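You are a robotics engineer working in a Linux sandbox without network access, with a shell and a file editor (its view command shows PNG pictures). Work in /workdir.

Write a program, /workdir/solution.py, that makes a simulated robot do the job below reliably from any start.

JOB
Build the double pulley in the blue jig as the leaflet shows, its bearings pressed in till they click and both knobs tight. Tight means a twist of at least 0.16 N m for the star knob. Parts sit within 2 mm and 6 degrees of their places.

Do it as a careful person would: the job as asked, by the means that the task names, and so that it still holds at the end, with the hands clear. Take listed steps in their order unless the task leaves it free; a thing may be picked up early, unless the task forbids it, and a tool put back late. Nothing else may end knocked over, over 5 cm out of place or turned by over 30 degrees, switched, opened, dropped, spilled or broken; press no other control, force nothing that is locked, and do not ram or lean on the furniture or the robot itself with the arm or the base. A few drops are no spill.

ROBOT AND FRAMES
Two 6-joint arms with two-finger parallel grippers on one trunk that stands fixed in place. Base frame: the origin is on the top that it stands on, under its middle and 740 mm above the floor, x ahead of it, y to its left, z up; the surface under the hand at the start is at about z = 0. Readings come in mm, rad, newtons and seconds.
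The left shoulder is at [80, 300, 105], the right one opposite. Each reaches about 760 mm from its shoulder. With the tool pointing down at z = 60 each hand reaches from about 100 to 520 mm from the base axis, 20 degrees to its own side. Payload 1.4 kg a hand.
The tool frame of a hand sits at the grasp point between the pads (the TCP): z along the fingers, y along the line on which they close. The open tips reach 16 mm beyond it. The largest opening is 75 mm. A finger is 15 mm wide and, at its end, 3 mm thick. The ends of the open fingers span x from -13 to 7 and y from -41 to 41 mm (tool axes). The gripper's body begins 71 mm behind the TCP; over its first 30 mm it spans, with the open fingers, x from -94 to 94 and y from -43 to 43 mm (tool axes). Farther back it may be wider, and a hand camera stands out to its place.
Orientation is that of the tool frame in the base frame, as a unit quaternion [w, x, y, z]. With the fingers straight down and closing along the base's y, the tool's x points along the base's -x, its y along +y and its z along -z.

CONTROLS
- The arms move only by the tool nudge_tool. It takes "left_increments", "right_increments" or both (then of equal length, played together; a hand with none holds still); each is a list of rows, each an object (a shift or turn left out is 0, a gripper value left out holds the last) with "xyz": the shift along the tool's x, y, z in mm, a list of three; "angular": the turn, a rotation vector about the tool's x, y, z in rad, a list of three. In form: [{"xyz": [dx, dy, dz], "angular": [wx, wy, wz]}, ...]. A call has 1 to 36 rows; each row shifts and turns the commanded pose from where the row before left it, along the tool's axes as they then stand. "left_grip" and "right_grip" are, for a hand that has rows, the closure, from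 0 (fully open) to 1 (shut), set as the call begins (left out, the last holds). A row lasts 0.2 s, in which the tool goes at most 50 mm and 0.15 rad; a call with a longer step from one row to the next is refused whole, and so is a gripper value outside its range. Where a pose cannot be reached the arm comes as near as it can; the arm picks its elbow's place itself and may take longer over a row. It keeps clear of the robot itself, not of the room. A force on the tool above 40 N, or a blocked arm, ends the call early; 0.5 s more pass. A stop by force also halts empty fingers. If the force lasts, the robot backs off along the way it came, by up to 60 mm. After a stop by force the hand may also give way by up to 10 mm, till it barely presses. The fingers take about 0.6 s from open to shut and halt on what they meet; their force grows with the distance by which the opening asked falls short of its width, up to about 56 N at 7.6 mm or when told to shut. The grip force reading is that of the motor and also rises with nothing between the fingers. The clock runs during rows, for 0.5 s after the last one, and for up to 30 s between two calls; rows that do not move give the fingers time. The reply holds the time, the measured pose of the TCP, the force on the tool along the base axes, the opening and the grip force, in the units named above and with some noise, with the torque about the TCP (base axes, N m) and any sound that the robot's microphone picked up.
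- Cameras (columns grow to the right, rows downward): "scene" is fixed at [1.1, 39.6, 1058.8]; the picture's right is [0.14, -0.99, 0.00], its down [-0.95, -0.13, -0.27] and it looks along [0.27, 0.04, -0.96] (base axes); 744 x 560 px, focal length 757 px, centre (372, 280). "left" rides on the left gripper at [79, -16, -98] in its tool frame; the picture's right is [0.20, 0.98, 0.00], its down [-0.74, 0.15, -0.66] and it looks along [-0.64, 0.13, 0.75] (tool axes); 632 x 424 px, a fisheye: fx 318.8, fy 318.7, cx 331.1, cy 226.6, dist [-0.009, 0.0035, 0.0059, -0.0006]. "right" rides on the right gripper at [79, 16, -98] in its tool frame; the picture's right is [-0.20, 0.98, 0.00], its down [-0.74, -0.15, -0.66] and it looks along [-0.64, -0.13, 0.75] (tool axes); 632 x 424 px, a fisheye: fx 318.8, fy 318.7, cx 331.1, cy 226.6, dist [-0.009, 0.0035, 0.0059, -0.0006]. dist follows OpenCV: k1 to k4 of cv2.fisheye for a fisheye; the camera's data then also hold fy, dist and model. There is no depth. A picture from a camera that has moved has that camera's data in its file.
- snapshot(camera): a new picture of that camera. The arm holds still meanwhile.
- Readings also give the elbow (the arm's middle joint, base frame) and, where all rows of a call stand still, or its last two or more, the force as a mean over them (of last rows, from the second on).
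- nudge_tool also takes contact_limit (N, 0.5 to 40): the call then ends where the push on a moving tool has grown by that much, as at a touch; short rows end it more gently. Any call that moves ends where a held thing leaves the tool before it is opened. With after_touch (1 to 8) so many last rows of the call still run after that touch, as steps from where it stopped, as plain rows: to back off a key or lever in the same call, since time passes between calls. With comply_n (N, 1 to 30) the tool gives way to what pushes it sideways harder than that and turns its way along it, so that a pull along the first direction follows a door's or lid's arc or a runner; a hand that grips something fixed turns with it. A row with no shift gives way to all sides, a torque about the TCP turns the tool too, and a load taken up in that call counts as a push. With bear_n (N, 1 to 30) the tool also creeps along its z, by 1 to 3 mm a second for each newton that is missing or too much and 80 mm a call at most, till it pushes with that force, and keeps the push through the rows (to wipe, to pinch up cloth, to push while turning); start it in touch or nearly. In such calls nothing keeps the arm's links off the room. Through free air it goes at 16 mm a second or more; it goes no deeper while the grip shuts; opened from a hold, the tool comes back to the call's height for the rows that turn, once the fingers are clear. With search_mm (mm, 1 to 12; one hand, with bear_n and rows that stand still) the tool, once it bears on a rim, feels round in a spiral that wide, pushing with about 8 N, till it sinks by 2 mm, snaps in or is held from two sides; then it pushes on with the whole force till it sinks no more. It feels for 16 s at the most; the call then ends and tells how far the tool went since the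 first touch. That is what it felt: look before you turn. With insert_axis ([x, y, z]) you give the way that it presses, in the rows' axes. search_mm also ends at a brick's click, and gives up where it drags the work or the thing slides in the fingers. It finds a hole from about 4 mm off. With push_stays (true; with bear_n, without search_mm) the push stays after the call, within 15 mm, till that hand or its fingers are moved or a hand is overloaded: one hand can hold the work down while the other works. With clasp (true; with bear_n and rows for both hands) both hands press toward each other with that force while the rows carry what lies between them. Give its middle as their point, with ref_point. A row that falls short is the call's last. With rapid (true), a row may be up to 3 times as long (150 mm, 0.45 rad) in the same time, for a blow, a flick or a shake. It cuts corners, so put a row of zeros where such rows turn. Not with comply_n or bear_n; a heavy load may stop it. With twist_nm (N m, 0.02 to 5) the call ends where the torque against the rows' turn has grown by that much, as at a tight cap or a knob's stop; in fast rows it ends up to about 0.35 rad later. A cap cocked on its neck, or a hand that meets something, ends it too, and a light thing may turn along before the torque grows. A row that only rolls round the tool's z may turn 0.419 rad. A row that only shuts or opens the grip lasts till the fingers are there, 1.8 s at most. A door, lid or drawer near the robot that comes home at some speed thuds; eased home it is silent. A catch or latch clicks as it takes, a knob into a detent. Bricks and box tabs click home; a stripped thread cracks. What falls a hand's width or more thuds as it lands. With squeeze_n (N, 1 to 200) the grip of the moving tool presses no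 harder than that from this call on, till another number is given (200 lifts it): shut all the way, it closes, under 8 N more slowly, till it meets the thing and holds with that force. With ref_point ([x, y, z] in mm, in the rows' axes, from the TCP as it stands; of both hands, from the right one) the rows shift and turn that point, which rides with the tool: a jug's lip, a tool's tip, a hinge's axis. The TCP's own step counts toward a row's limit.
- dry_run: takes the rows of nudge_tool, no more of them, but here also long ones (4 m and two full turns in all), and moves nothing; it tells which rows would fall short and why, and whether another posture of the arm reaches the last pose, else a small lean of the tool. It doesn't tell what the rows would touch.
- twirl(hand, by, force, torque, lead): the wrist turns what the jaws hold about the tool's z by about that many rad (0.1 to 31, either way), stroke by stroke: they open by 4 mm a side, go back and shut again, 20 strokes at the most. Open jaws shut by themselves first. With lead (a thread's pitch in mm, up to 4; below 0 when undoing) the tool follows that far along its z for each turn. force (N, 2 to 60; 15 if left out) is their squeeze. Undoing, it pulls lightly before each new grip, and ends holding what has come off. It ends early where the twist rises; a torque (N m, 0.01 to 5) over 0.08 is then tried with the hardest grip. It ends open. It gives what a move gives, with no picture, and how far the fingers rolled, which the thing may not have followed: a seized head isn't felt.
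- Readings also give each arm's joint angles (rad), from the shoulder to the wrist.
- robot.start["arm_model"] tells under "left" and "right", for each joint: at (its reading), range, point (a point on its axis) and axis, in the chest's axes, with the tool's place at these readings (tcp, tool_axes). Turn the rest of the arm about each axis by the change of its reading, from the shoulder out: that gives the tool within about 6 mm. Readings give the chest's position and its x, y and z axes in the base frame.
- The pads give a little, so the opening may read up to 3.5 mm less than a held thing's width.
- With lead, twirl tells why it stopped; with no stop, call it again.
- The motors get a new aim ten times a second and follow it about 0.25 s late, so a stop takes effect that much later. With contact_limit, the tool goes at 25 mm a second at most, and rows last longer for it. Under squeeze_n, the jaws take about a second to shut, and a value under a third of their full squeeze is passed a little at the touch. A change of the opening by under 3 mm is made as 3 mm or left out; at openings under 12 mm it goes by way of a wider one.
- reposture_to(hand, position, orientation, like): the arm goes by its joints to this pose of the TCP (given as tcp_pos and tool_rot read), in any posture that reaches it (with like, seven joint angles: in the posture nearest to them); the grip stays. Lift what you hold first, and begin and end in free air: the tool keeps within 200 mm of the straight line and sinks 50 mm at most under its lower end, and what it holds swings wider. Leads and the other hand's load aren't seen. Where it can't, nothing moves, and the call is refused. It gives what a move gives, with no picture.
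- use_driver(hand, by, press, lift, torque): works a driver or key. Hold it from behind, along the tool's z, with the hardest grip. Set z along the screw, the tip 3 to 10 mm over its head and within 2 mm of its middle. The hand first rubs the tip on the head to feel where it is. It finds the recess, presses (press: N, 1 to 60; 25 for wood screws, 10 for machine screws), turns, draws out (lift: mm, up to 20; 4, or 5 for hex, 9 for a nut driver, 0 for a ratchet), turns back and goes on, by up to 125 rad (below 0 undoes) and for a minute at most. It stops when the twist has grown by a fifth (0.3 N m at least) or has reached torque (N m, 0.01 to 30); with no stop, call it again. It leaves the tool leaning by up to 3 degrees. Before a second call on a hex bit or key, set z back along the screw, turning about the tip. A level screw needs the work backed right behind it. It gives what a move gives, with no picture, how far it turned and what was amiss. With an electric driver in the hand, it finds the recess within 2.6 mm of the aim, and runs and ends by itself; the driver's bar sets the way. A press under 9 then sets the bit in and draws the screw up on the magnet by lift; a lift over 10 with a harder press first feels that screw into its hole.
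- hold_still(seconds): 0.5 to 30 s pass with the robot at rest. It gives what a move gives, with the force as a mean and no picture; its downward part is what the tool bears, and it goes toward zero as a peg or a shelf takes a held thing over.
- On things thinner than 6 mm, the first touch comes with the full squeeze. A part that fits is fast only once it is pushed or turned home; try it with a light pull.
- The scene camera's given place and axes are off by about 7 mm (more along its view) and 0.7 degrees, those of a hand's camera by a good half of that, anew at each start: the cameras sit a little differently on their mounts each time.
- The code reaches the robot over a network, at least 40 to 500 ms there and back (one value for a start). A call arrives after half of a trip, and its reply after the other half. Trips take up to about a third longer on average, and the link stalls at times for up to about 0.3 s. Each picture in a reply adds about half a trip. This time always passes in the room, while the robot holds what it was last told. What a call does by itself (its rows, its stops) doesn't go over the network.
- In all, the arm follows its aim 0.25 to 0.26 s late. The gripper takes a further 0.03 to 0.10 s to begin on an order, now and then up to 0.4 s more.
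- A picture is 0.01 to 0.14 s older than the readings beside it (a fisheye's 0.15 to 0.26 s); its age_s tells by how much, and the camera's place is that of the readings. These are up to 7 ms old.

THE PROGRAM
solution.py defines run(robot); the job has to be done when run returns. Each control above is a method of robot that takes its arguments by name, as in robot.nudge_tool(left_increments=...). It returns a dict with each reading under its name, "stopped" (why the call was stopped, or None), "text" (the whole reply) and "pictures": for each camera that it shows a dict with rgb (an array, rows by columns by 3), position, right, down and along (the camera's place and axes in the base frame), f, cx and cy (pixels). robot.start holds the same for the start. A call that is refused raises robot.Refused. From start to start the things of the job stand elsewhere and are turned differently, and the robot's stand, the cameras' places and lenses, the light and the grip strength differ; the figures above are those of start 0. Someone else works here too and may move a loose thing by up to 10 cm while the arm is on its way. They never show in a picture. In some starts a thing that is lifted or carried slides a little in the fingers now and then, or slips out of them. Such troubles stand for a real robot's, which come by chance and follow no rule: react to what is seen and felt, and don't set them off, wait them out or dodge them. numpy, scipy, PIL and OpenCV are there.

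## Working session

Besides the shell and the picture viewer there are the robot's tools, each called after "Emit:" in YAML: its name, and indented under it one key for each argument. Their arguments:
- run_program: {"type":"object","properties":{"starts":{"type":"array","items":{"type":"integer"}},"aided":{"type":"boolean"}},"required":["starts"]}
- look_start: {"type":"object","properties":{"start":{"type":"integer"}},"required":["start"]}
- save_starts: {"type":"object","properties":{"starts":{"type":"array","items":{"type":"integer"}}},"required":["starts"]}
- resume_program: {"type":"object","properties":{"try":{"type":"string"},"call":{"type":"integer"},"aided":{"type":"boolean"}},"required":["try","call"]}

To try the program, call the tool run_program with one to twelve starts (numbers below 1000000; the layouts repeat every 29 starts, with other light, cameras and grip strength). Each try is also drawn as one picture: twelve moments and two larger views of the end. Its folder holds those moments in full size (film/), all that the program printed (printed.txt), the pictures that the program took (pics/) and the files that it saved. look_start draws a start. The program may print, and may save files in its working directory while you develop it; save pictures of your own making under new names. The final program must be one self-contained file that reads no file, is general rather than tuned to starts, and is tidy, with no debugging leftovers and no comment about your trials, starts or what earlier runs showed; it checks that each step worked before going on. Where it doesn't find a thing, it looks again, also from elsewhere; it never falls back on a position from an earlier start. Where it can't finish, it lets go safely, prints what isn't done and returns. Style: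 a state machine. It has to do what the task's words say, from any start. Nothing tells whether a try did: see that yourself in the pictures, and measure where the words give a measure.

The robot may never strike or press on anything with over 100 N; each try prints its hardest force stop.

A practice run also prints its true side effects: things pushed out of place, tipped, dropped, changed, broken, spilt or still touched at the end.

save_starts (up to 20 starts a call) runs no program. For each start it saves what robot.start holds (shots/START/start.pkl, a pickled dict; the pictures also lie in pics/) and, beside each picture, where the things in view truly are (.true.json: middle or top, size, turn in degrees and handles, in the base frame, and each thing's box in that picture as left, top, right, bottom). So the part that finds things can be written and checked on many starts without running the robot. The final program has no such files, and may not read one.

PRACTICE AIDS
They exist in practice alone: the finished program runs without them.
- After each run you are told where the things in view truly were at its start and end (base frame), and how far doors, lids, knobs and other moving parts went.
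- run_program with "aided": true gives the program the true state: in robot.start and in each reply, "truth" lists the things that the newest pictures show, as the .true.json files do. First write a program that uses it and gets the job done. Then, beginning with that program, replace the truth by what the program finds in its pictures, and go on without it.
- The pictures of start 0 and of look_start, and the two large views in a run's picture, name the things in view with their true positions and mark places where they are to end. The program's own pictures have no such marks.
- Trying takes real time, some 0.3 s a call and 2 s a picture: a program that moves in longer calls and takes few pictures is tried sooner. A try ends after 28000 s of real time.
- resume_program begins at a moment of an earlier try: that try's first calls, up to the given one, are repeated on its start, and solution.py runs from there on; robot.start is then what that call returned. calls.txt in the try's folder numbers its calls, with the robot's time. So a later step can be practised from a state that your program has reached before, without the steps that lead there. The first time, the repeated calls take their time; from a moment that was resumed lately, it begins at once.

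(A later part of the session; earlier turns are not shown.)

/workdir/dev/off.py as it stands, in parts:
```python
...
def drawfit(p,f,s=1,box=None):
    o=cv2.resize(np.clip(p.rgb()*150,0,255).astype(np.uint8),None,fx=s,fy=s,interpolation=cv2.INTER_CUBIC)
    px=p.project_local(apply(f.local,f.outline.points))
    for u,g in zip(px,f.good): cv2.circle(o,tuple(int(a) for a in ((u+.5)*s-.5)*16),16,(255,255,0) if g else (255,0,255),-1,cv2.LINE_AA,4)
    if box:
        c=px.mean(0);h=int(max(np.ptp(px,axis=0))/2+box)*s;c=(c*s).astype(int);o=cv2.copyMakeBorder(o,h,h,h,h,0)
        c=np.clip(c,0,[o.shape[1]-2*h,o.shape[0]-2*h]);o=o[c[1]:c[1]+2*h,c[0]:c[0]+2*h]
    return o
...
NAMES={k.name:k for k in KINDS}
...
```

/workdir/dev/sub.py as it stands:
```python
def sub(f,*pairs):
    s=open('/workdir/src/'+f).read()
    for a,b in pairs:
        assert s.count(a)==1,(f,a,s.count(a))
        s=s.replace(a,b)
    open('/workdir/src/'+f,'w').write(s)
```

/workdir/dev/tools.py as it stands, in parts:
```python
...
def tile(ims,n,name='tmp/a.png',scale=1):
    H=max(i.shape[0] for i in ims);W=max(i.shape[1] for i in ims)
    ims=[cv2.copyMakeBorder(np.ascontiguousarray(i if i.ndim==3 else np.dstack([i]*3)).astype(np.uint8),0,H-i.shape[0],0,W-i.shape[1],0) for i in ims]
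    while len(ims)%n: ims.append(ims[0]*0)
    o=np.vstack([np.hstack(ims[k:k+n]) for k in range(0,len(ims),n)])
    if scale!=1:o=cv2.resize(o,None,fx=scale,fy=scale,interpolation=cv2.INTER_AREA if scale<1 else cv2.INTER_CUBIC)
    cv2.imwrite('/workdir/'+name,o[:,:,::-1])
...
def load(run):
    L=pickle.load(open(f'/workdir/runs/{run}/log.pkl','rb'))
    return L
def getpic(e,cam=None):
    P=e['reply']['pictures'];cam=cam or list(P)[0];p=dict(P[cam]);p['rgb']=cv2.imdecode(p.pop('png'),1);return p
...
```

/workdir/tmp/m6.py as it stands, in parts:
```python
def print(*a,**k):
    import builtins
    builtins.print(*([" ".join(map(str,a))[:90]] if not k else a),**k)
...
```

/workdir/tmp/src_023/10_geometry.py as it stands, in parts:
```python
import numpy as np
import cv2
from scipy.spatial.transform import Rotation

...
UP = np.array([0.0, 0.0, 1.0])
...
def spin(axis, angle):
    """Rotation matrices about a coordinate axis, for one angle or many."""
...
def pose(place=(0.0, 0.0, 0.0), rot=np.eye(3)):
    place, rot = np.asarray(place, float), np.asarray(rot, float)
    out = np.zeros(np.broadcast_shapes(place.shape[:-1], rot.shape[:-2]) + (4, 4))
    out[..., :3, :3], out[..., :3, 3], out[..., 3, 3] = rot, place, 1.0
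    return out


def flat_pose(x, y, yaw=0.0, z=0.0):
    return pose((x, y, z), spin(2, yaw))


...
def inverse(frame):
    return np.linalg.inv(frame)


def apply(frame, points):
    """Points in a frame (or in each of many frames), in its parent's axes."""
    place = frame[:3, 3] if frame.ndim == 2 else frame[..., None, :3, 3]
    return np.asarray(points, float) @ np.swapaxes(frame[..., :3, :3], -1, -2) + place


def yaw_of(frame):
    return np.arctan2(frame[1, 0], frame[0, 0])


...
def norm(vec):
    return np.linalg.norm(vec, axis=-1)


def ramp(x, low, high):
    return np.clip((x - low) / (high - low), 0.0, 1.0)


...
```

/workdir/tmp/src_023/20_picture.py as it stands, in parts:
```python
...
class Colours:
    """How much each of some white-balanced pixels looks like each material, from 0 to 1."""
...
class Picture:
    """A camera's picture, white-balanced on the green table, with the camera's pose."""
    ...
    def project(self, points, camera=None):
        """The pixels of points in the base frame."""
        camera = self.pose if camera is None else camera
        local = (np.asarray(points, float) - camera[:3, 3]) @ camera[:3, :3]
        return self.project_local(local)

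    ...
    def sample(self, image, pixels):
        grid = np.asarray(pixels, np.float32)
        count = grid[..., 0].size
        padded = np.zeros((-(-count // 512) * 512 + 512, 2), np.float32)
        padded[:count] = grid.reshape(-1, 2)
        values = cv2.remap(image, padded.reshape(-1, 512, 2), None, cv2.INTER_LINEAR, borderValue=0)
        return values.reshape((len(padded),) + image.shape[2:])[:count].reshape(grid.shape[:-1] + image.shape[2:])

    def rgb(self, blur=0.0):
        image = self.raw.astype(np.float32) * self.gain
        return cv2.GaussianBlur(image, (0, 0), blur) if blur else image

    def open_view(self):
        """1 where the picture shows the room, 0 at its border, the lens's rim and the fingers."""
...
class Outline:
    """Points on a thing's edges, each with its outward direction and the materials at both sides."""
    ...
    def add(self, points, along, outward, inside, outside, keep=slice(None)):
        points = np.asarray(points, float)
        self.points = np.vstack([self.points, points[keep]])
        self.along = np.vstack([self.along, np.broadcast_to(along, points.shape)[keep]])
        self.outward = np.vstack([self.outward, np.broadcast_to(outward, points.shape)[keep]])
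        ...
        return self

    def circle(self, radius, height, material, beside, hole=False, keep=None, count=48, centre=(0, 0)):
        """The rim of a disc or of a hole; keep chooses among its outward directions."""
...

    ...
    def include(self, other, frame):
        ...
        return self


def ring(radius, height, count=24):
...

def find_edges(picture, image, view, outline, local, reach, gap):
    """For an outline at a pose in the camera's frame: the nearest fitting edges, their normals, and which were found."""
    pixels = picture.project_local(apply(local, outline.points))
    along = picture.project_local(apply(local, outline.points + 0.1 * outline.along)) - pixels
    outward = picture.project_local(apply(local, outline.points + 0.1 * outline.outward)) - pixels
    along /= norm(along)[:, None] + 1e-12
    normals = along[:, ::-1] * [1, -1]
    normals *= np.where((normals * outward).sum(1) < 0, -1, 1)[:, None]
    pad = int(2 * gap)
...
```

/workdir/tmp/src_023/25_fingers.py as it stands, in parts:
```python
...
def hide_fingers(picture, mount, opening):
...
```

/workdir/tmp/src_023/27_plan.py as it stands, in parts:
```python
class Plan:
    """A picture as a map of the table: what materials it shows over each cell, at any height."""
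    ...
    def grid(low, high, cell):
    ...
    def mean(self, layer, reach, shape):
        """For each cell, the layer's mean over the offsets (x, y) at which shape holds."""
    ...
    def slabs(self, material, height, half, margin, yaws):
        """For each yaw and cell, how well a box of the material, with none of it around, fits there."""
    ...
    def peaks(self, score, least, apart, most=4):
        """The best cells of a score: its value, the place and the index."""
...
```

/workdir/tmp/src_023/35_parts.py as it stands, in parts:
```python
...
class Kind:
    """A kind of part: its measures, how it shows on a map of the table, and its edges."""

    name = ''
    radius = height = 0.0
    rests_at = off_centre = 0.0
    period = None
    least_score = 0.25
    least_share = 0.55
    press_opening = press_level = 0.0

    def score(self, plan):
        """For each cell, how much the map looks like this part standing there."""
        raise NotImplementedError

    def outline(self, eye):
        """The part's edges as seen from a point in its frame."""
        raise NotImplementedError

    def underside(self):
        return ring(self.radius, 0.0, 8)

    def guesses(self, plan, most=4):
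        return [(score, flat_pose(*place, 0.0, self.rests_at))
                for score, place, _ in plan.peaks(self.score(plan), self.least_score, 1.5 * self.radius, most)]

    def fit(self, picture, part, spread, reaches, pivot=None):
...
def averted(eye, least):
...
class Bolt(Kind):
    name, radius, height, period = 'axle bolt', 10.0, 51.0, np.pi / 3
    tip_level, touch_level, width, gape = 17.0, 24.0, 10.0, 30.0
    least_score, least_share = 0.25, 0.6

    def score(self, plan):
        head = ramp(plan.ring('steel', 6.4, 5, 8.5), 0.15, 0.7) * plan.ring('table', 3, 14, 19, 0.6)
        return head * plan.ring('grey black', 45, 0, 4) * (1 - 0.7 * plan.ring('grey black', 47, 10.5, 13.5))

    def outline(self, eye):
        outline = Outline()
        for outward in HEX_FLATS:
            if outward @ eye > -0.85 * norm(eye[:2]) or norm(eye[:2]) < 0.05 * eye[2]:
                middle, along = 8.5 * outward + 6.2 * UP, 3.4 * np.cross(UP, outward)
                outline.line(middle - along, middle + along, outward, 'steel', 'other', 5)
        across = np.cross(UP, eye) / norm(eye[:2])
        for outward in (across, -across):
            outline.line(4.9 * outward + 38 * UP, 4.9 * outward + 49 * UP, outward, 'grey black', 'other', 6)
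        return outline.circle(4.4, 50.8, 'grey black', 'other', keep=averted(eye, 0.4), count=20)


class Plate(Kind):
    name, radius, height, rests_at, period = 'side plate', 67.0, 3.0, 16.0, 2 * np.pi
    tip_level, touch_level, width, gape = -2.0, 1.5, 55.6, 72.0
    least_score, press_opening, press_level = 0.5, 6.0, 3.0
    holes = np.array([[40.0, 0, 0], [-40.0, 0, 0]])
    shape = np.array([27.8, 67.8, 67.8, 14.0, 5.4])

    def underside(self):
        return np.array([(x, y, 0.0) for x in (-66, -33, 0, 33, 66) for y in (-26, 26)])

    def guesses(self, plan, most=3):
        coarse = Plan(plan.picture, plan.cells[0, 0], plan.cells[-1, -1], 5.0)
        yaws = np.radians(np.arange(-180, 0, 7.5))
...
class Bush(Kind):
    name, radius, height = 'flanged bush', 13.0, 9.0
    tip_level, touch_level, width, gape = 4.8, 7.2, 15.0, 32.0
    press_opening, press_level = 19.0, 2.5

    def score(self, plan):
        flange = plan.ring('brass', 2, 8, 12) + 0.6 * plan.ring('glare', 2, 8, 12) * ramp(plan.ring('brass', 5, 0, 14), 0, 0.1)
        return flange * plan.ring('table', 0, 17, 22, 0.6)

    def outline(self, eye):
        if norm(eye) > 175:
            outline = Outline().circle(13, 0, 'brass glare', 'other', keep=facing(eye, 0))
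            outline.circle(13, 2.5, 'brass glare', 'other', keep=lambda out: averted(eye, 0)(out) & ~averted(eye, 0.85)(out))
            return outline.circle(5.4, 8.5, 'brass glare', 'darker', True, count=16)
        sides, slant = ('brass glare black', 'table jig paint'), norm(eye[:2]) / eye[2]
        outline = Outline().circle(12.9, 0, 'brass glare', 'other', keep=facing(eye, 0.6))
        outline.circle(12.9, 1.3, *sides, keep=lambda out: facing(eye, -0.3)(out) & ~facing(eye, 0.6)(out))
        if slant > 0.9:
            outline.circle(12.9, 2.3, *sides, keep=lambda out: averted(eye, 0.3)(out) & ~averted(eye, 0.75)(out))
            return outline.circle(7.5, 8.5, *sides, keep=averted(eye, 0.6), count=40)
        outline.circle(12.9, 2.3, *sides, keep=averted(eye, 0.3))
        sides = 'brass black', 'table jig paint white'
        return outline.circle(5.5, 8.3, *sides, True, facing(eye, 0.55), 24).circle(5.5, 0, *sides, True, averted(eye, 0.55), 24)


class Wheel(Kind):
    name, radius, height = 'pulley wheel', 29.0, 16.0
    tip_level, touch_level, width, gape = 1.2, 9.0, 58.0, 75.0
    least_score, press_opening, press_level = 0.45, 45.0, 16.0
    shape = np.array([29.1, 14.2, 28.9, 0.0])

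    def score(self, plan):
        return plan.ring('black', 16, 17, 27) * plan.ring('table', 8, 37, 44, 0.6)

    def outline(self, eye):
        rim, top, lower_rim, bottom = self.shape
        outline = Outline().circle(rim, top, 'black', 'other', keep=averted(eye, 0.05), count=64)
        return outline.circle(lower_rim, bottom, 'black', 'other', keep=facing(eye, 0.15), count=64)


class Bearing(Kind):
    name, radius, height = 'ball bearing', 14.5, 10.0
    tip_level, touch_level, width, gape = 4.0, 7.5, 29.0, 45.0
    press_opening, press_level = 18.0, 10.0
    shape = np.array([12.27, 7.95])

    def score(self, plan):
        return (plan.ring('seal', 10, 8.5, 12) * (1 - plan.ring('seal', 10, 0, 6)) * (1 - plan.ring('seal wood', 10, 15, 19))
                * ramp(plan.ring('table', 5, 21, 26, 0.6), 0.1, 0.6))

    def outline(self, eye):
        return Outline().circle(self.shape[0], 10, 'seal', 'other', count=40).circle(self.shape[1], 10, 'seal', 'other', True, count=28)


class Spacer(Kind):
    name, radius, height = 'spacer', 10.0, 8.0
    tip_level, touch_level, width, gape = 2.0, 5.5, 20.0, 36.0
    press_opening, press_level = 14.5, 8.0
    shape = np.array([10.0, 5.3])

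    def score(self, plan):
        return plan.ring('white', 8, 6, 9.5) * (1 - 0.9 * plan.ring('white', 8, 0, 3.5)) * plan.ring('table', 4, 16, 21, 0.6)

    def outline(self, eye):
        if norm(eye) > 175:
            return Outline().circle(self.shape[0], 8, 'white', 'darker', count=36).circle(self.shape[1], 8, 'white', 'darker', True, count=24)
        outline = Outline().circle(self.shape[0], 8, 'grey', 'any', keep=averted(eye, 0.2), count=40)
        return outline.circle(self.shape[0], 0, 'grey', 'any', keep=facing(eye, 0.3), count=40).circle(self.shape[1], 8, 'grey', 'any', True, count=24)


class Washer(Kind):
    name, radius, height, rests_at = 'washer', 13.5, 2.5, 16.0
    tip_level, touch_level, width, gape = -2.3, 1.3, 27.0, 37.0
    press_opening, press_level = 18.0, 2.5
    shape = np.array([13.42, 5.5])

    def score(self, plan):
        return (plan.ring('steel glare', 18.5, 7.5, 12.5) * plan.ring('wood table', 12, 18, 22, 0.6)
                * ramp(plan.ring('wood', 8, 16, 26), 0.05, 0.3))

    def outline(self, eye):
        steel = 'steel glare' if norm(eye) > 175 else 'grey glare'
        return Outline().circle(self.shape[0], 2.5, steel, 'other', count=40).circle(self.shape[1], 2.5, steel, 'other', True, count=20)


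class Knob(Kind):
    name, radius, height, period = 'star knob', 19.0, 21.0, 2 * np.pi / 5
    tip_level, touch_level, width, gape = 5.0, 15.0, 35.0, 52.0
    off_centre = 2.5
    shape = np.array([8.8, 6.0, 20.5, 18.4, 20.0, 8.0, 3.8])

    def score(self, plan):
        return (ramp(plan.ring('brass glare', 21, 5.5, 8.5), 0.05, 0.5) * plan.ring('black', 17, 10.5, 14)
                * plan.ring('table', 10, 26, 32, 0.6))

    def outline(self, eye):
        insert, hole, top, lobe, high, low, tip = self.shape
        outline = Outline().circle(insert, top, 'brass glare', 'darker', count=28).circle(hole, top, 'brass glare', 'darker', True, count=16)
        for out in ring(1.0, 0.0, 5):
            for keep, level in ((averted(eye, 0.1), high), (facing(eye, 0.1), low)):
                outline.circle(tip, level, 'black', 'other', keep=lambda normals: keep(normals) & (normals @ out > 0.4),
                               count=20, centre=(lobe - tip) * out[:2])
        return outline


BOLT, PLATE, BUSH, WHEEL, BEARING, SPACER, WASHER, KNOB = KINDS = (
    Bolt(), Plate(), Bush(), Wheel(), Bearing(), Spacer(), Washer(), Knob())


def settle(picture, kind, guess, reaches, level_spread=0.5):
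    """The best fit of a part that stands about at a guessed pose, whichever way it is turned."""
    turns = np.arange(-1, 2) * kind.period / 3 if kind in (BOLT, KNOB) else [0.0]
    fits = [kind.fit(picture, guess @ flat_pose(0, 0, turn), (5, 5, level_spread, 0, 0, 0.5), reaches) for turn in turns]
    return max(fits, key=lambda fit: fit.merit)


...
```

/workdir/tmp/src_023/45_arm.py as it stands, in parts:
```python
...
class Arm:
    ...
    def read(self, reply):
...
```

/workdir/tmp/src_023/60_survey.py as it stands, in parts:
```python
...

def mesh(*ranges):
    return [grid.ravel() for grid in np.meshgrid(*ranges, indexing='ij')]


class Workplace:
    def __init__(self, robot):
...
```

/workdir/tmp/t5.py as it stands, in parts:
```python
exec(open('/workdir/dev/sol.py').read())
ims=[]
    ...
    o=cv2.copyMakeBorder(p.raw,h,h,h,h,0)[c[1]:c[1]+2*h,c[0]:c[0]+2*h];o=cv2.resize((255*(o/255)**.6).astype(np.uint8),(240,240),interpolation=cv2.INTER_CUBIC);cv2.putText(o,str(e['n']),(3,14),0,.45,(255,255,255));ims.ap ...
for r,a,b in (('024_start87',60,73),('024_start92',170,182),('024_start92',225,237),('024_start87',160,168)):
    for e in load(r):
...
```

View /workdir/tmp/a.png

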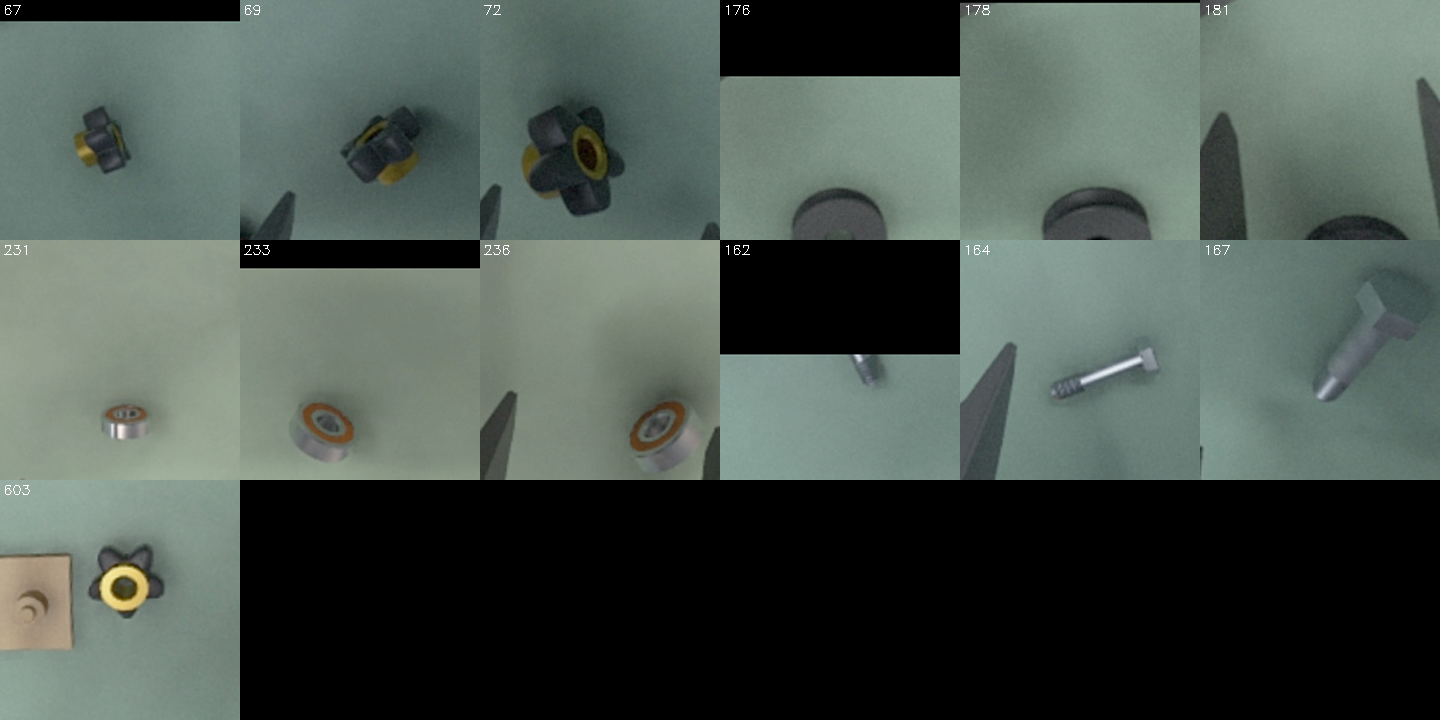

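```bash
cd /workdir && cat > tmp/e1.py <<'E'
exec(open('dev/sub.py').read())
sub('10_geometry.py',('from scipy.spatial.transform','from scipy.spatial import ConvexHull\nfrom scipy.spatial.transform'))
sub('20_picture.py',('''def find_edges(''','''def rod(radius, low, high, count=32):
    return np.vstack([ring(radius, low, count), ring(radius, high, count)])


def silhouette(pieces, eye):
    """The outer edges of a body of convex pieces, each given by its corners and its material."""
    ahead = pieces[0][0].mean(0) - eye
    across = np.cross(ahead, np.eye(3)[np.abs(ahead).argmin()])
    axes = np.array([axis / norm(axis) for axis in (across, np.cross(ahead, across), ahead)])

    def flat(points):
        local = (points - eye) @ axes.T
        return local[:, :2] / local[:, 2:] * norm(ahead)

    outline, hulls = Outline(), [ConvexHull(flat(corners)) for corners, _ in pieces]
    for (corners, material), hull in zip(pieces, hulls):
        loop = corners[np.append(hull.vertices, hull.vertices[0])]
        lengths = np.concatenate([[0], np.cumsum(norm(np.diff(flat(loop), axis=0)))])
        stops = np.arange(0.8, lengths[-1], 1.7)
        points = np.stack([np.interp(stops, lengths, column) for column in loop.T], 1)
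        along = np.diff(loop, axis=0)[np.searchsorted(lengths, stops) - 1]
        outward = np.cross(along, points - eye)
        gaps = [(flat(points) @ other.equations[:, :2].T + other.equations[:, 2]).max(1) for other in hulls if other is not hull]
        outline.add(points, along / norm(along)[:, None], outward / norm(outward)[:, None], material, 'other',
                    np.min(gaps + [2 + 0 * stops], 0) > 1)
    return outline


def find_edges('''))
sub('35_parts.py',('''    press_opening = press_level = 0.0

''','''    press_opening = press_level = 0.0
    grip_turn = 6
    pieces = rims = ()
    tilt = 0.0

    @property
    def part(self):
        return self

'''),
('''    def underside(self):
        return ring(self.radius, 0.0, 8)
''','''    def any_outline(self, eye):
        """The edges that show from any side: those of the part's pieces, and the rims on the face toward the eye."""
        outline = silhouette(self.pieces, eye)
        for radius, level, *sides in self.rims:
            if (eye[2] - level) * np.sign(level - 1) > 0.35 * norm(eye):
                outline.circle(radius, level, *sides, count=24)
        return outline

    def underside(self):
        return ring(self.radius, 0.0, 8)
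'''),
('''    least_score, least_share = 0.25, 0.6
''','''    least_score, least_share = 0.25, 0.6
    pieces = (rod(4.9, 6.2, 51, 16), 'grey black glare'), (rod(9.8, 0, 6.2, 6), 'grey black glare')
'''),
('''    least_score, press_opening, press_level = 0.5, 6.0, 3.0
''','''    least_score, press_opening, press_level, grip_turn = 0.5, 6.0, 3.0, 180
    pieces = (np.array([(x, y, z) for x in (-66, 66) for y in (-27.8, 27.8) for z in (0, 3)]), 'paint'),
'''),
('''    def underside(self):
        return np.array([(x, y, 0.0) for x in (-66,''','''    def any_outline(self, eye):
        return self.outline(eye)

    def underside(self):
        return np.array([(x, y, 0.0) for x in (-66,'''),
('''    press_opening, press_level = 19.0, 2.5
''','''    press_opening, press_level = 19.0, 2.5
    pieces = (rod(12.9, 0, 2.4), 'brass glare'), (rod(7.5, 2.4, 8.7), 'brass glare')
    rims = (5.4, 0, 'brass glare', 'any', True), (5.4, 8.5, 'brass glare', 'any', True)
'''),
('''    shape = np.array([29.1, 14.2, 28.9, 0.0])
''','''    shape = np.array([29.1, 14.2, 28.9, 0.0])
    pieces = (rod(29, 0, 14.6), 'black'),
    rims = (7.8, 0, 'black', 'any', True), (14.6, 16, 'black', 'any', True)
'''),
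('''    shape = np.array([12.27, 7.95])
''','''    shape = np.array([12.27, 7.95])
    pieces = (rod(14.5, 0, 10), 'grey black glare seal'),
    rims = [(radius, level, 'seal', 'other', hole) for radius, hole in ((12.27, False), (7.95, True)) for level in (0, 10)]
'''),
('''    shape = np.array([10.0, 5.3])
''','''    shape = np.array([10.0, 5.3])
    pieces = (rod(10, 0, 8), 'grey'),
    rims = (5.3, 0, 'grey', 'any', True), (5.3, 8, 'grey', 'any', True)
'''),
('''    shape = np.array([13.42, 5.5])
''','''    shape = np.array([13.42, 5.5])
    pieces = (rod(13.42, 0, 2.5), 'grey glare'),
    rims = (5.5, 2.5, 'grey glare', 'other', True),
'''),
('''    off_centre = 2.5
''','''    off_centre, grip_turn = 2.5, 36
    pieces = [(np.vstack([rod(3.8, 9, 19.5, 12) + 14.7 * out, rod(6, 8.5, 20.5, 12) + 8.5 * out]), 'black') for out in ring(1.0, 0.0, 5)]
    pieces.append((rod(10.5, 0, 8.5), 'brass glare'))
    rims = (10.5, 0, 'brass glare', 'other'), (6, 0, 'brass glare', 'other', True), (8.8, 20.5, 'brass glare', 'darker')
'''),
('''BOLT, PLATE, BUSH, WHEEL, BEARING, SPACER, WASHER, KNOB = KINDS = (
    Bolt(), Plate(), Bush(), Wheel(), Bearing(), Spacer(), Washer(), Knob())
''','''class Fallen(Kind):
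    """A part as it may lie after a fall, tipped about y. This frame lies on the table under the point to grip it by.

    Let go with a tilt of no more than rights_within, the part falls onto a better side."""

    least_share = 0.62

    def __init__(self, part, tilt=0.0, middle=(0, 0, 0), width=0.0, rights_within=0.0):
        self.whole, self.name, self.tilt, self.rights_within = part, part.name, tilt, rights_within
        corners = np.vstack([corners for corners, _ in part.pieces])
        rot = spin(1, tilt)
        self.lie = pose((-(rot @ middle)[0], 0, -(corners @ rot[2]).min()), rot)
        self.corners = apply(self.lie, corners)
        self.radius, self.height = norm(self.corners[:, :2]).max(), self.corners[:, 2].max()
        self.touch_level = apply(self.lie, middle)[2]
        self.tip_level, self.width, self.gape = max(self.touch_level - 6, 1.0), width, min(width + 22, 75.0)
        self.period, self.grip_turn = (part.period, part.grip_turn) if tilt in (0, np.pi) else (2 * np.pi, 180)

    @property
    def part(self):
        return self.whole

    def underside(self):
        return self.corners[::5]

    def guesses(self, plan, most=3):
        low, high = self.corners.min(0), self.corners.max(0)
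        middle, half = (low + high) * [0.5, 0, 0], (high - low)[:2] * [0.43, 0.36]
        yaws = np.radians(np.arange(0, 180, 15)) if self.period == 2 * np.pi else np.zeros(1)
        material = ' '.join({material for _, material in self.part.pieces})
        scores = plan.slabs(material, 0.6 * self.height, half, 14, yaws)
        return [(score, flat_pose(*place, yaws[scores[(slice(None), *index)].argmax()] + turn) @ pose(-middle))
                for score, place, index in plan.peaks(scores.max(0), self.least_score, self.radius, most)
                for turn in ((0, np.pi) if len(yaws) > 1 else (0,))]

    def outline(self, eye):
        return Outline().include(self.part.any_outline(apply(inverse(self.lie), eye)), self.lie)


BOLT, PLATE, BUSH, WHEEL, BEARING, SPACER, WASHER, KNOB = KINDS = (
    Bolt(), Plate(), Bush(), Wheel(), Bearing(), Spacer(), Washer(), Knob())
FALLEN = [Fallen(kind) for kind in KINDS] + [
    Fallen(BOLT, 1.65, (0, 0, 37), 10, 0.05), Fallen(BUSH, np.pi, (0, 0, 1), 26, 1.15),
    Fallen(WHEEL, np.pi, (0, 0, 6), 58, 1.15), Fallen(WHEEL, np.pi / 2, (0, 0, 8), 58, 0.6),
    Fallen(BEARING, np.pi / 2, (0, 0, 5), 29, 0.6), Fallen(SPACER, np.pi / 2, (0, 0, 4), 20, 0.6),
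    Fallen(KNOB, np.pi, (0, 0, 12), 35, 1.55), Fallen(KNOB, np.pi / 2, (-4.5, 0, 14), 35, 0.2),
    Fallen(KNOB, 1.06, (-4.5, 0, 14), 35, 0.2)]
'''))
s=open('src/35_parts.py').read();a=s.index('def settle')
s=s[:a]+'''def settle(picture, kind, guess, reaches, level_spread=0.5, askew=False):
    """The best fit of a part that lies about at a guessed pose, whichever way it is turned; with askew, also on something low."""
    turns = np.arange(-1, 2) * kind.period / 3 if kind.period is not None and kind.period < np.pi else [0.0]
    fits = [kind.fit(picture, guess @ flat_pose(0, 0, turn), (5, 5, level_spread, 0, 0, 0.5), reaches) for turn in turns]
    fit = max(fits, key=lambda fit: fit.merit)
    if askew:
        fit = kind.fit(picture, fit.pose, (3, 3, level_spread, 0, 0, 0.3), (4, 2))
        raised = fit
        for steps in (reaches, (3, 2)):
            raised = kind.fit(picture, raised.pose, (14, 14, 14, 0.25, 0.25, 0.3), steps)
        raised.merit -= 0.12
        if raised.merit > fit.merit and -3 < raised.pose[2, 3] < 55 and raised.pose[2, 2] > 0.8:
            return raised
    return fit


def find_parts(picture, kinds, middle, reach):
    """The parts that a picture shows within reach of a point: their kinds, scores and fits."""
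    plan, fits, found = Plan(picture, middle[:2] - reach, middle[:2] + reach, 2.0), [], []
    for kind in kinds:
        reaches = (16, 8, 4, 2) if kind.part is PLATE else (10, 5, 2) if kind in FALLEN else (5, 2)
        fits += [(kind, score, settle(picture, kind, guess, reaches, askew=kind in FALLEN)) for score, guess in kind.guesses(plan)]
    for kind, score, fit in sorted(fits, key=lambda entry: -entry[2].merit):
        if all(other.part is not kind.part or norm(fit.pose[:2, 3] - known.pose[:2, 3]) > max(20, 0.8 * kind.radius, 0.8 * other.radius)
               for other, _, known in found):
            found.append((kind, score, fit))
    return found
'''
open('src/35_parts.py','w').write(s)
E
python3 tmp/e1.py && cat > tmp/t6.py <<'E'
exec(open('/workdir/dev/sol.py').read())
import sys,time
def pics(r):
    for e in load(r):
        if 'fallen' in e['tags']:
            p=Picture(getpic(e));p.pose=e['tags']['cam'];hide_fingers(p,e['tags']['mount'],e['tags']['opening']);yield e['n'],NAMES[e['tags']['fallen']],p,e['tags']['place']
ims=[];t0=time.time();cnt=0
for r in ('024_start87','024_start92'):
    for n,kind,p,place in pics(r):
        if sys.argv[1:] and kind.name.split()[-1] not in sys.argv[1:]: continue
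        cnt+=1
        for k,sc,f in find_parts(p,[k for k in FALLEN if k.part is kind],place,200):
            if f.share<.45: continue
            o=cv2.resize(drawfit(p,f,2,14),(150,150),interpolation=cv2.INTER_AREA)
            for i,t in enumerate((f'{n} t{np.degrees(k.tilt):.0f} s{sc:.1f}',f'{f.share:.2f} {f.merit:.2f} z{f.pose[2,3]:.0f} {np.degrees(np.arccos(min(1,f.pose[2,2]))):.0f}')): cv2.putText(o,t,(2,12+133*i),0,.45,(255,255,255))
            ims.append(o)
print(cnt,len(ims),(time.time()-t0)/cnt);tile(ims[:60],10)
E
python3 tmp/t6.py knob bolt bush wheel
```

```text
32 42 0.7557390108704567
```

View /workdir/tmp/a.png

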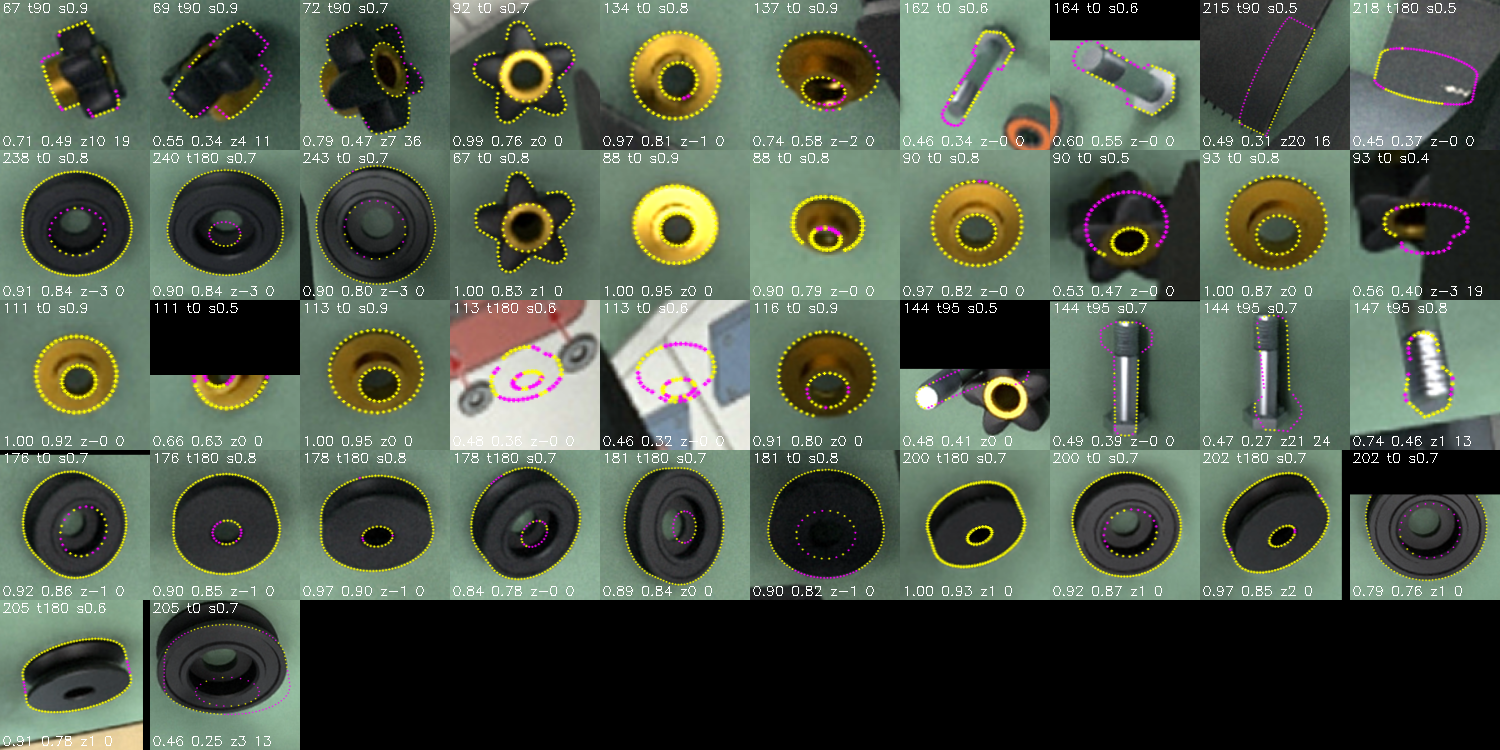

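```bash
cd /workdir && cat > tmp/t7.py <<'E'
exec(open('/workdir/tmp/t6.py').read().split('ims=[]')[0])
ims=[];K=[k for k in FALLEN if k.part is BOLT][1]
for r in ('024_start87','024_start92'):
    for n,kind,p,place in pics(r):
        if kind is not BOLT: continue
        plan=Plan(p,place[:2]-60,place[:2]+60,2.0);G=K.guesses(plan,2)
        F=[(s,g,K.fit(p,g,(5,5,.5,0,0,.5),(10,5,2))) for s,g in G]
        print(n,[(round(s,2),(g[:2,3]-place[:2]).round().tolist(),round(np.degrees(yaw_of(g))),round(float(f.share),2)) for s,g,f in F])
        if F:
            f=max(F,key=lambda a:a[2].merit)[2];ims.append(cv2.resize(drawfit(p,f,3,16),(240,240),interpolation=cv2.INTER_AREA))
            q=Picture.__new__(Picture);q.__dict__=dict(p.__dict__);C=Colours(p.rgb(.6));q.raw=(np.dstack([C['grey black glare'],C['table'],0*C.value])*200).astype(np.uint8);q.gain=np.float32(1/150)
            ims.append(cv2.resize(drawfit(q,f,3,16),(240,240),interpolation=cv2.INTER_AREA))
tile(ims,6)
E
python3 tmp/t7.py
```

```text
162 [(0.3, [-10.0, 28.0], 135, 0.2), (0.3, [6.0, 12.0], -45, 0.23), (0.28, [15.0, 67.0], 75, 0.0), (0.28, [9.0, 45.0], -105, 0.0)]
164 [(0.48, [-21.0, 13.0], 165, 0.31), (0.48, [1.0, 7.0], -15, 0.23), (0.31, [52.0, 4.0], 45, 0.0), (0.31, [36.0, -12.0], -135, 0.0)]
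167 [(0.55, [-17.0, 11.0], 165, 0.18), (0.55, [5.0, 5.0], -15, 0.3), (0.54, [-57.0, 69.0], 75, 0.09), (0.54, [-63.0, 47.0], -105, 0.11)]
186 [(0.5, [-18.0, 14.0], 0, 0.29), (0.5, [-42.0, 14.0], 180, 0.27), (0.42, [-57.0, -27.0], 75, 0.22), (0.42, [-63.0, -49.0], -105, 0.28)]
189 [(0.55, [-50.0, -24.0], 60, 0.19), (0.55, [-62.0, -44.0], -120, 0.31), (0.49, [-68.0, 30.0], 150, 0.18), (0.49, [-48.0, 18.0], -30, 0.15)]
142 [(0.28, [52.0, -8.0], 0, 0.0), (0.28, [28.0, -8.0], 180, 0.0), (0.28, [-19.0, -15.0], 15, 0.0), (0.28, [-41.0, -21.0], -165, 0.0)]
144 [(0.71, [-0.0, -12.0], 0, 0.51), (0.71, [-24.0, -12.0], 180, 0.24), (0.28, [-60.0, 70.0], 90, 0.0), (0.28, [-60.0, 46.0], -90, 0.0)]
147 [(0.51, [-4.0, -16.0], 0, 0.14), (0.51, [-28.0, -16.0], 180, 0.25), (0.29, [62.0, -24.0], 60, 0.0), (0.29, [50.0, -44.0], -120, 0.0)]
```

View /workdir/tmp/a.png

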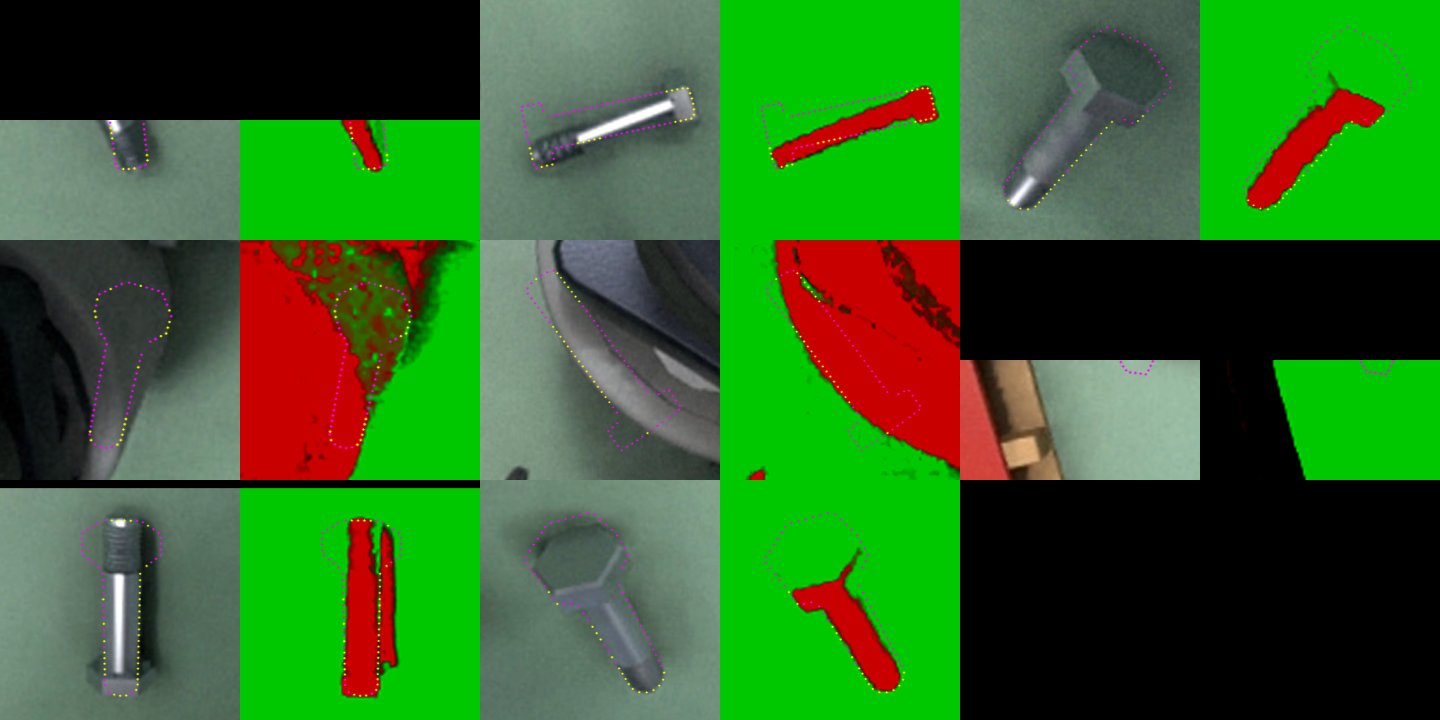

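```bash
cd /workdir && cat > tmp/e1.py <<'E'
exec(open('dev/sub.py').read())
sub('20_picture.py',('each given by its corners and its material.','each given by its corners and the materials at its edges.'),
('ConvexHull(flat(corners)) for corners, _ in pieces]','ConvexHull(flat(piece[0])) for piece in pieces]'),
('for (corners, material), hull in','for (corners, *sides), hull in'),("[:, None], material, 'other',\n","[:, None], *sides,\n"))
sub('35_parts.py',("(rod(4.9, 6.2, 51, 16), 'grey black glare'), (rod(9.8, 0, 6.2, 6), 'grey black glare')","(rod(4.9, 6.2, 51, 16), 'any', 'lighter'), (rod(9.8, 0, 6.2, 6), 'any', 'lighter')\n    material = 'steel glare'"),
("in (0, 3)]), 'paint'),","in (0, 3)]), 'paint', 'other'),\n    material = 'paint'"),
("(rod(12.9, 0, 2.4), 'brass glare'), (rod(7.5, 2.4, 8.7), 'brass glare')","(rod(12.9, 0, 2.4), 'brass glare', 'other'), (rod(7.5, 2.4, 8.7), 'brass glare', 'other')\n    material = 'brass glare'"),
("(rod(29, 0, 14.6), 'black'),","(rod(29, 0, 14.6), 'black', 'other'),\n    material = 'black'"),
("(rod(14.5, 0, 10), 'grey black glare seal'),","(rod(14.5, 0, 10), 'any', 'any'),\n    material = 'steel glare seal'"),
("(rod(10, 0, 8), 'grey'),","(rod(10, 0, 8), 'grey', 'any'),\n    material = 'grey'"),
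("(rod(13.42, 0, 2.5), 'grey glare'),","(rod(13.42, 0, 2.5), 'grey glare', 'other'),\n    material = 'steel glare'"),
("8.5 * out]), 'black') for","8.5 * out]), 'black', 'other') for"),
("pieces.append((rod(10.5, 0, 8.5), 'brass glare'))","pieces.append((rod(10.5, 0, 8.5), 'brass glare', 'other'))\n    material = 'black brass glare'"),
("np.vstack([corners for corners, _ in part.pieces])","np.vstack([piece[0] for piece in part.pieces])"),
("""        material = ' '.join({material for _, material in self.part.pieces})
        scores = plan.slabs(material,""","""        scores = plan.slabs(self.part.material,"""),
("(high - low)[:2] * [0.43, 0.36]","(high - low)[:2] * [0.43, 0.2 if self.part is BOLT else 0.4]"),
("    Fallen(KNOB, 1.06,","    Fallen(KNOB, -np.pi / 2, (4.5, 0, 14), 35, 0.2), Fallen(KNOB, 1.06,"),
("rims = (7.8, 0, 'black', 'any', True), (14.6, 16, 'black', 'any', True)","rims = (7.8, 0, 'black', 'darker', True), (14.6, 16, 'black', 'darker', True)"),
("""        for radius, level, *sides in self.rims:
            if (eye[2] - level) * np.sign(level - 1) > 0.35 * norm(eye):
                outline.circle(radius, level, *sides, count=24)""","""        for radius, level, *sides in self.rims:
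            if (eye[2] - level) * np.sign(level - 1) > 0.35 * norm(eye):
                shaded = sides[1:] == ['darker', True]
                outline.circle(radius, level, *sides, keep=averted(eye, 0.3) if shaded else None, count=60 if shaded else 24)"""))
E
python3 tmp/e1.py; sed -i 's/if f.share<.45: continue/if f.share<.5: continue/; s/f.{n} t{np.degrees(k.tilt):.0f} s{sc:.1f}./f"{n} t{np.degrees(k.tilt):.0f} s{sc:.1f}"/' tmp/t6.py; python3 tmp/t6.py knob bolt wheel
```

```text
24 32 0.870347778002421
```

View /workdir/tmp/a.png

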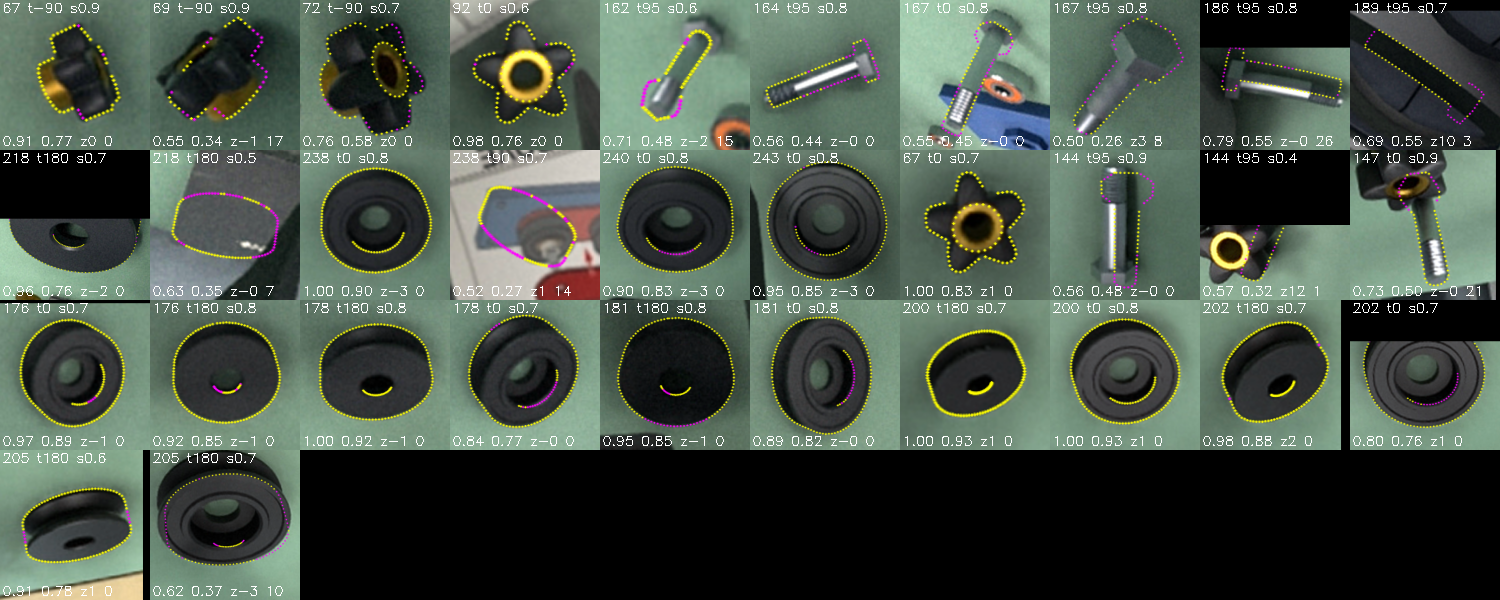

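```bash
cd /workdir && cat > tmp/e1.py <<'E'
exec(open('dev/sub.py').read())
sub('35_parts.py',('''BOLT, PLATE, BUSH, WHEEL, BEARING, SPACER, WASHER, KNOB = KINDS''','''class LyingBolt(Fallen):
    """Its flanks mirror the table and its edges are faint, so it is placed by areas."""

    def fit(self, picture, part, spread, reaches, pivot=None):
        colours, view, eye = Colours(picture.rgb(0.7)), picture.open_view(), apply(inverse(part), picture.pose[:3, 3])
        edge, axis = self.outline(eye), apply(self.lie, np.linspace(2, 49, 24)[:, None] * UP)
        head = apply(inverse(self.lie), edge.points)[:, 2] < 6.3
        glint = (eye - axis) / norm(eye - axis)[:, None] + UP
        parts = part @ small_poses(*mesh(np.arange(-6, 6.1, 1.5), np.arange(-6, 6.1, 1.5), np.arange(-0.2, 0.21, 0.05)))

        def mean(image, points):
            pixels = picture.project(apply(parts, points))
            return picture.sample((image * view).astype(np.float32), pixels).mean(-1)

        around = picture.sample(colours.value, picture.project(apply(part, edge.points + 9 * edge.outward)))
        plain = colours['table'] * ramp(colours.value / (np.percentile(around, 60) + 1e-3), 0.72, 0.92)
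        inside, outside = edge.points - 1.5 * edge.outward, edge.points + 2.5 * edge.outward
        scores = (mean(colours['steel glare'], axis + 2.5 * glint * [0, 1, 1]) * mean(colours['table'], edge.points + 4 * edge.outward)
                  * (0.3 + 0.7 * mean(1 - plain, inside[head])) * (0.5 + 0.5 * mean(plain, outside[~head])))
        best = parts[scores.argmax()]
        return SimpleNamespace(pose=best, local=inverse(picture.pose) @ best, share=1.3 * scores.max(), merit=0.6 * scores.max())


BOLT, PLATE, BUSH, WHEEL, BEARING, SPACER, WASHER, KNOB = KINDS'''),
("FALLEN = [Fallen(kind) for kind in KINDS] + [\n    Fallen(BOLT, 1.65,","FALLEN = [Fallen(kind) for kind in KINDS[1:]] + [\n    LyingBolt(BOLT, 1.65,"),
("parts = part @ small_poses(*mesh(np.arange(-6, 6.1, 1.5), np.arange(-6, 6.1, 1.5), np.arange(-0.2, 0.21, 0.05)))",
 "x, y, yaw = mesh(np.arange(-7.5, 7.6, 1.5), np.arange(-7.5, 7.6, 1.5), np.arange(-0.2, 0.21, 0.05))\n        parts = part @ pose(np.stack([x, y, 0 * x], -1), spin(2, yaw))"))
sub('10_geometry.py',('import numpy as np','from types import SimpleNamespace\n\nimport numpy as np'),('def ramp(','''def mesh(*ranges):
    return [grid.ravel() for grid in np.meshgrid(*ranges, indexing='ij')]


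def ramp('''))
sub('60_survey.py',('''def mesh(*ranges):
    return [grid.ravel() for grid in np.meshgrid(*ranges, indexing='ij')]


''',''))
E
python3 tmp/e1.py; cat > tmp/t7.py <<'E'
exec(open('/workdir/tmp/t6.py').read().split('ims=[]')[0])
ims=[];K=[k for k in FALLEN if k.part is BOLT][0];t0=time.time();c=0
for r in ('024_start87','024_start92'):
    for n,kind,p,place in pics(r):
        c+=1
        plan=Plan(p,place[:2]-200,place[:2]+200,2.0);G=K.guesses(plan,3)
        F=[(s,g,settle(p,K,g,(10,5,2),askew=True)) for s,g in G]
        for a,b in zip(F[::2],F[1::2]):
            s,g,f=max(a,b,key=lambda a:a[2].merit)
            if f.share<.4: continue
            f.outline=K.outline(inverse(f.local)[:3,3]);f.good=np.ones(len(f.outline.points),bool)
            o=cv2.resize(drawfit(p,f,3,16),(150,150),interpolation=cv2.INTER_AREA)
            for i,t in enumerate((f'{n} s{s:.1f}',f'{f.share:.2f} {min(a[2].share,b[2].share):.2f}')): cv2.putText(o,t,(2,12+133*i),0,.45,(255,255,255))
            ims.append(o)
print(c,len(ims),(time.time()-t0)/c);tile(ims[:40],10)
E
python3 tmp/t7.py
```

```text
73 93 0.7974348754098971<string>:925: RuntimeWarning: Mean of empty slice.
numpy/_core/_methods.py:136: RuntimeWarning: invalid value encountered in divide
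  ret = um.true_divide(
```

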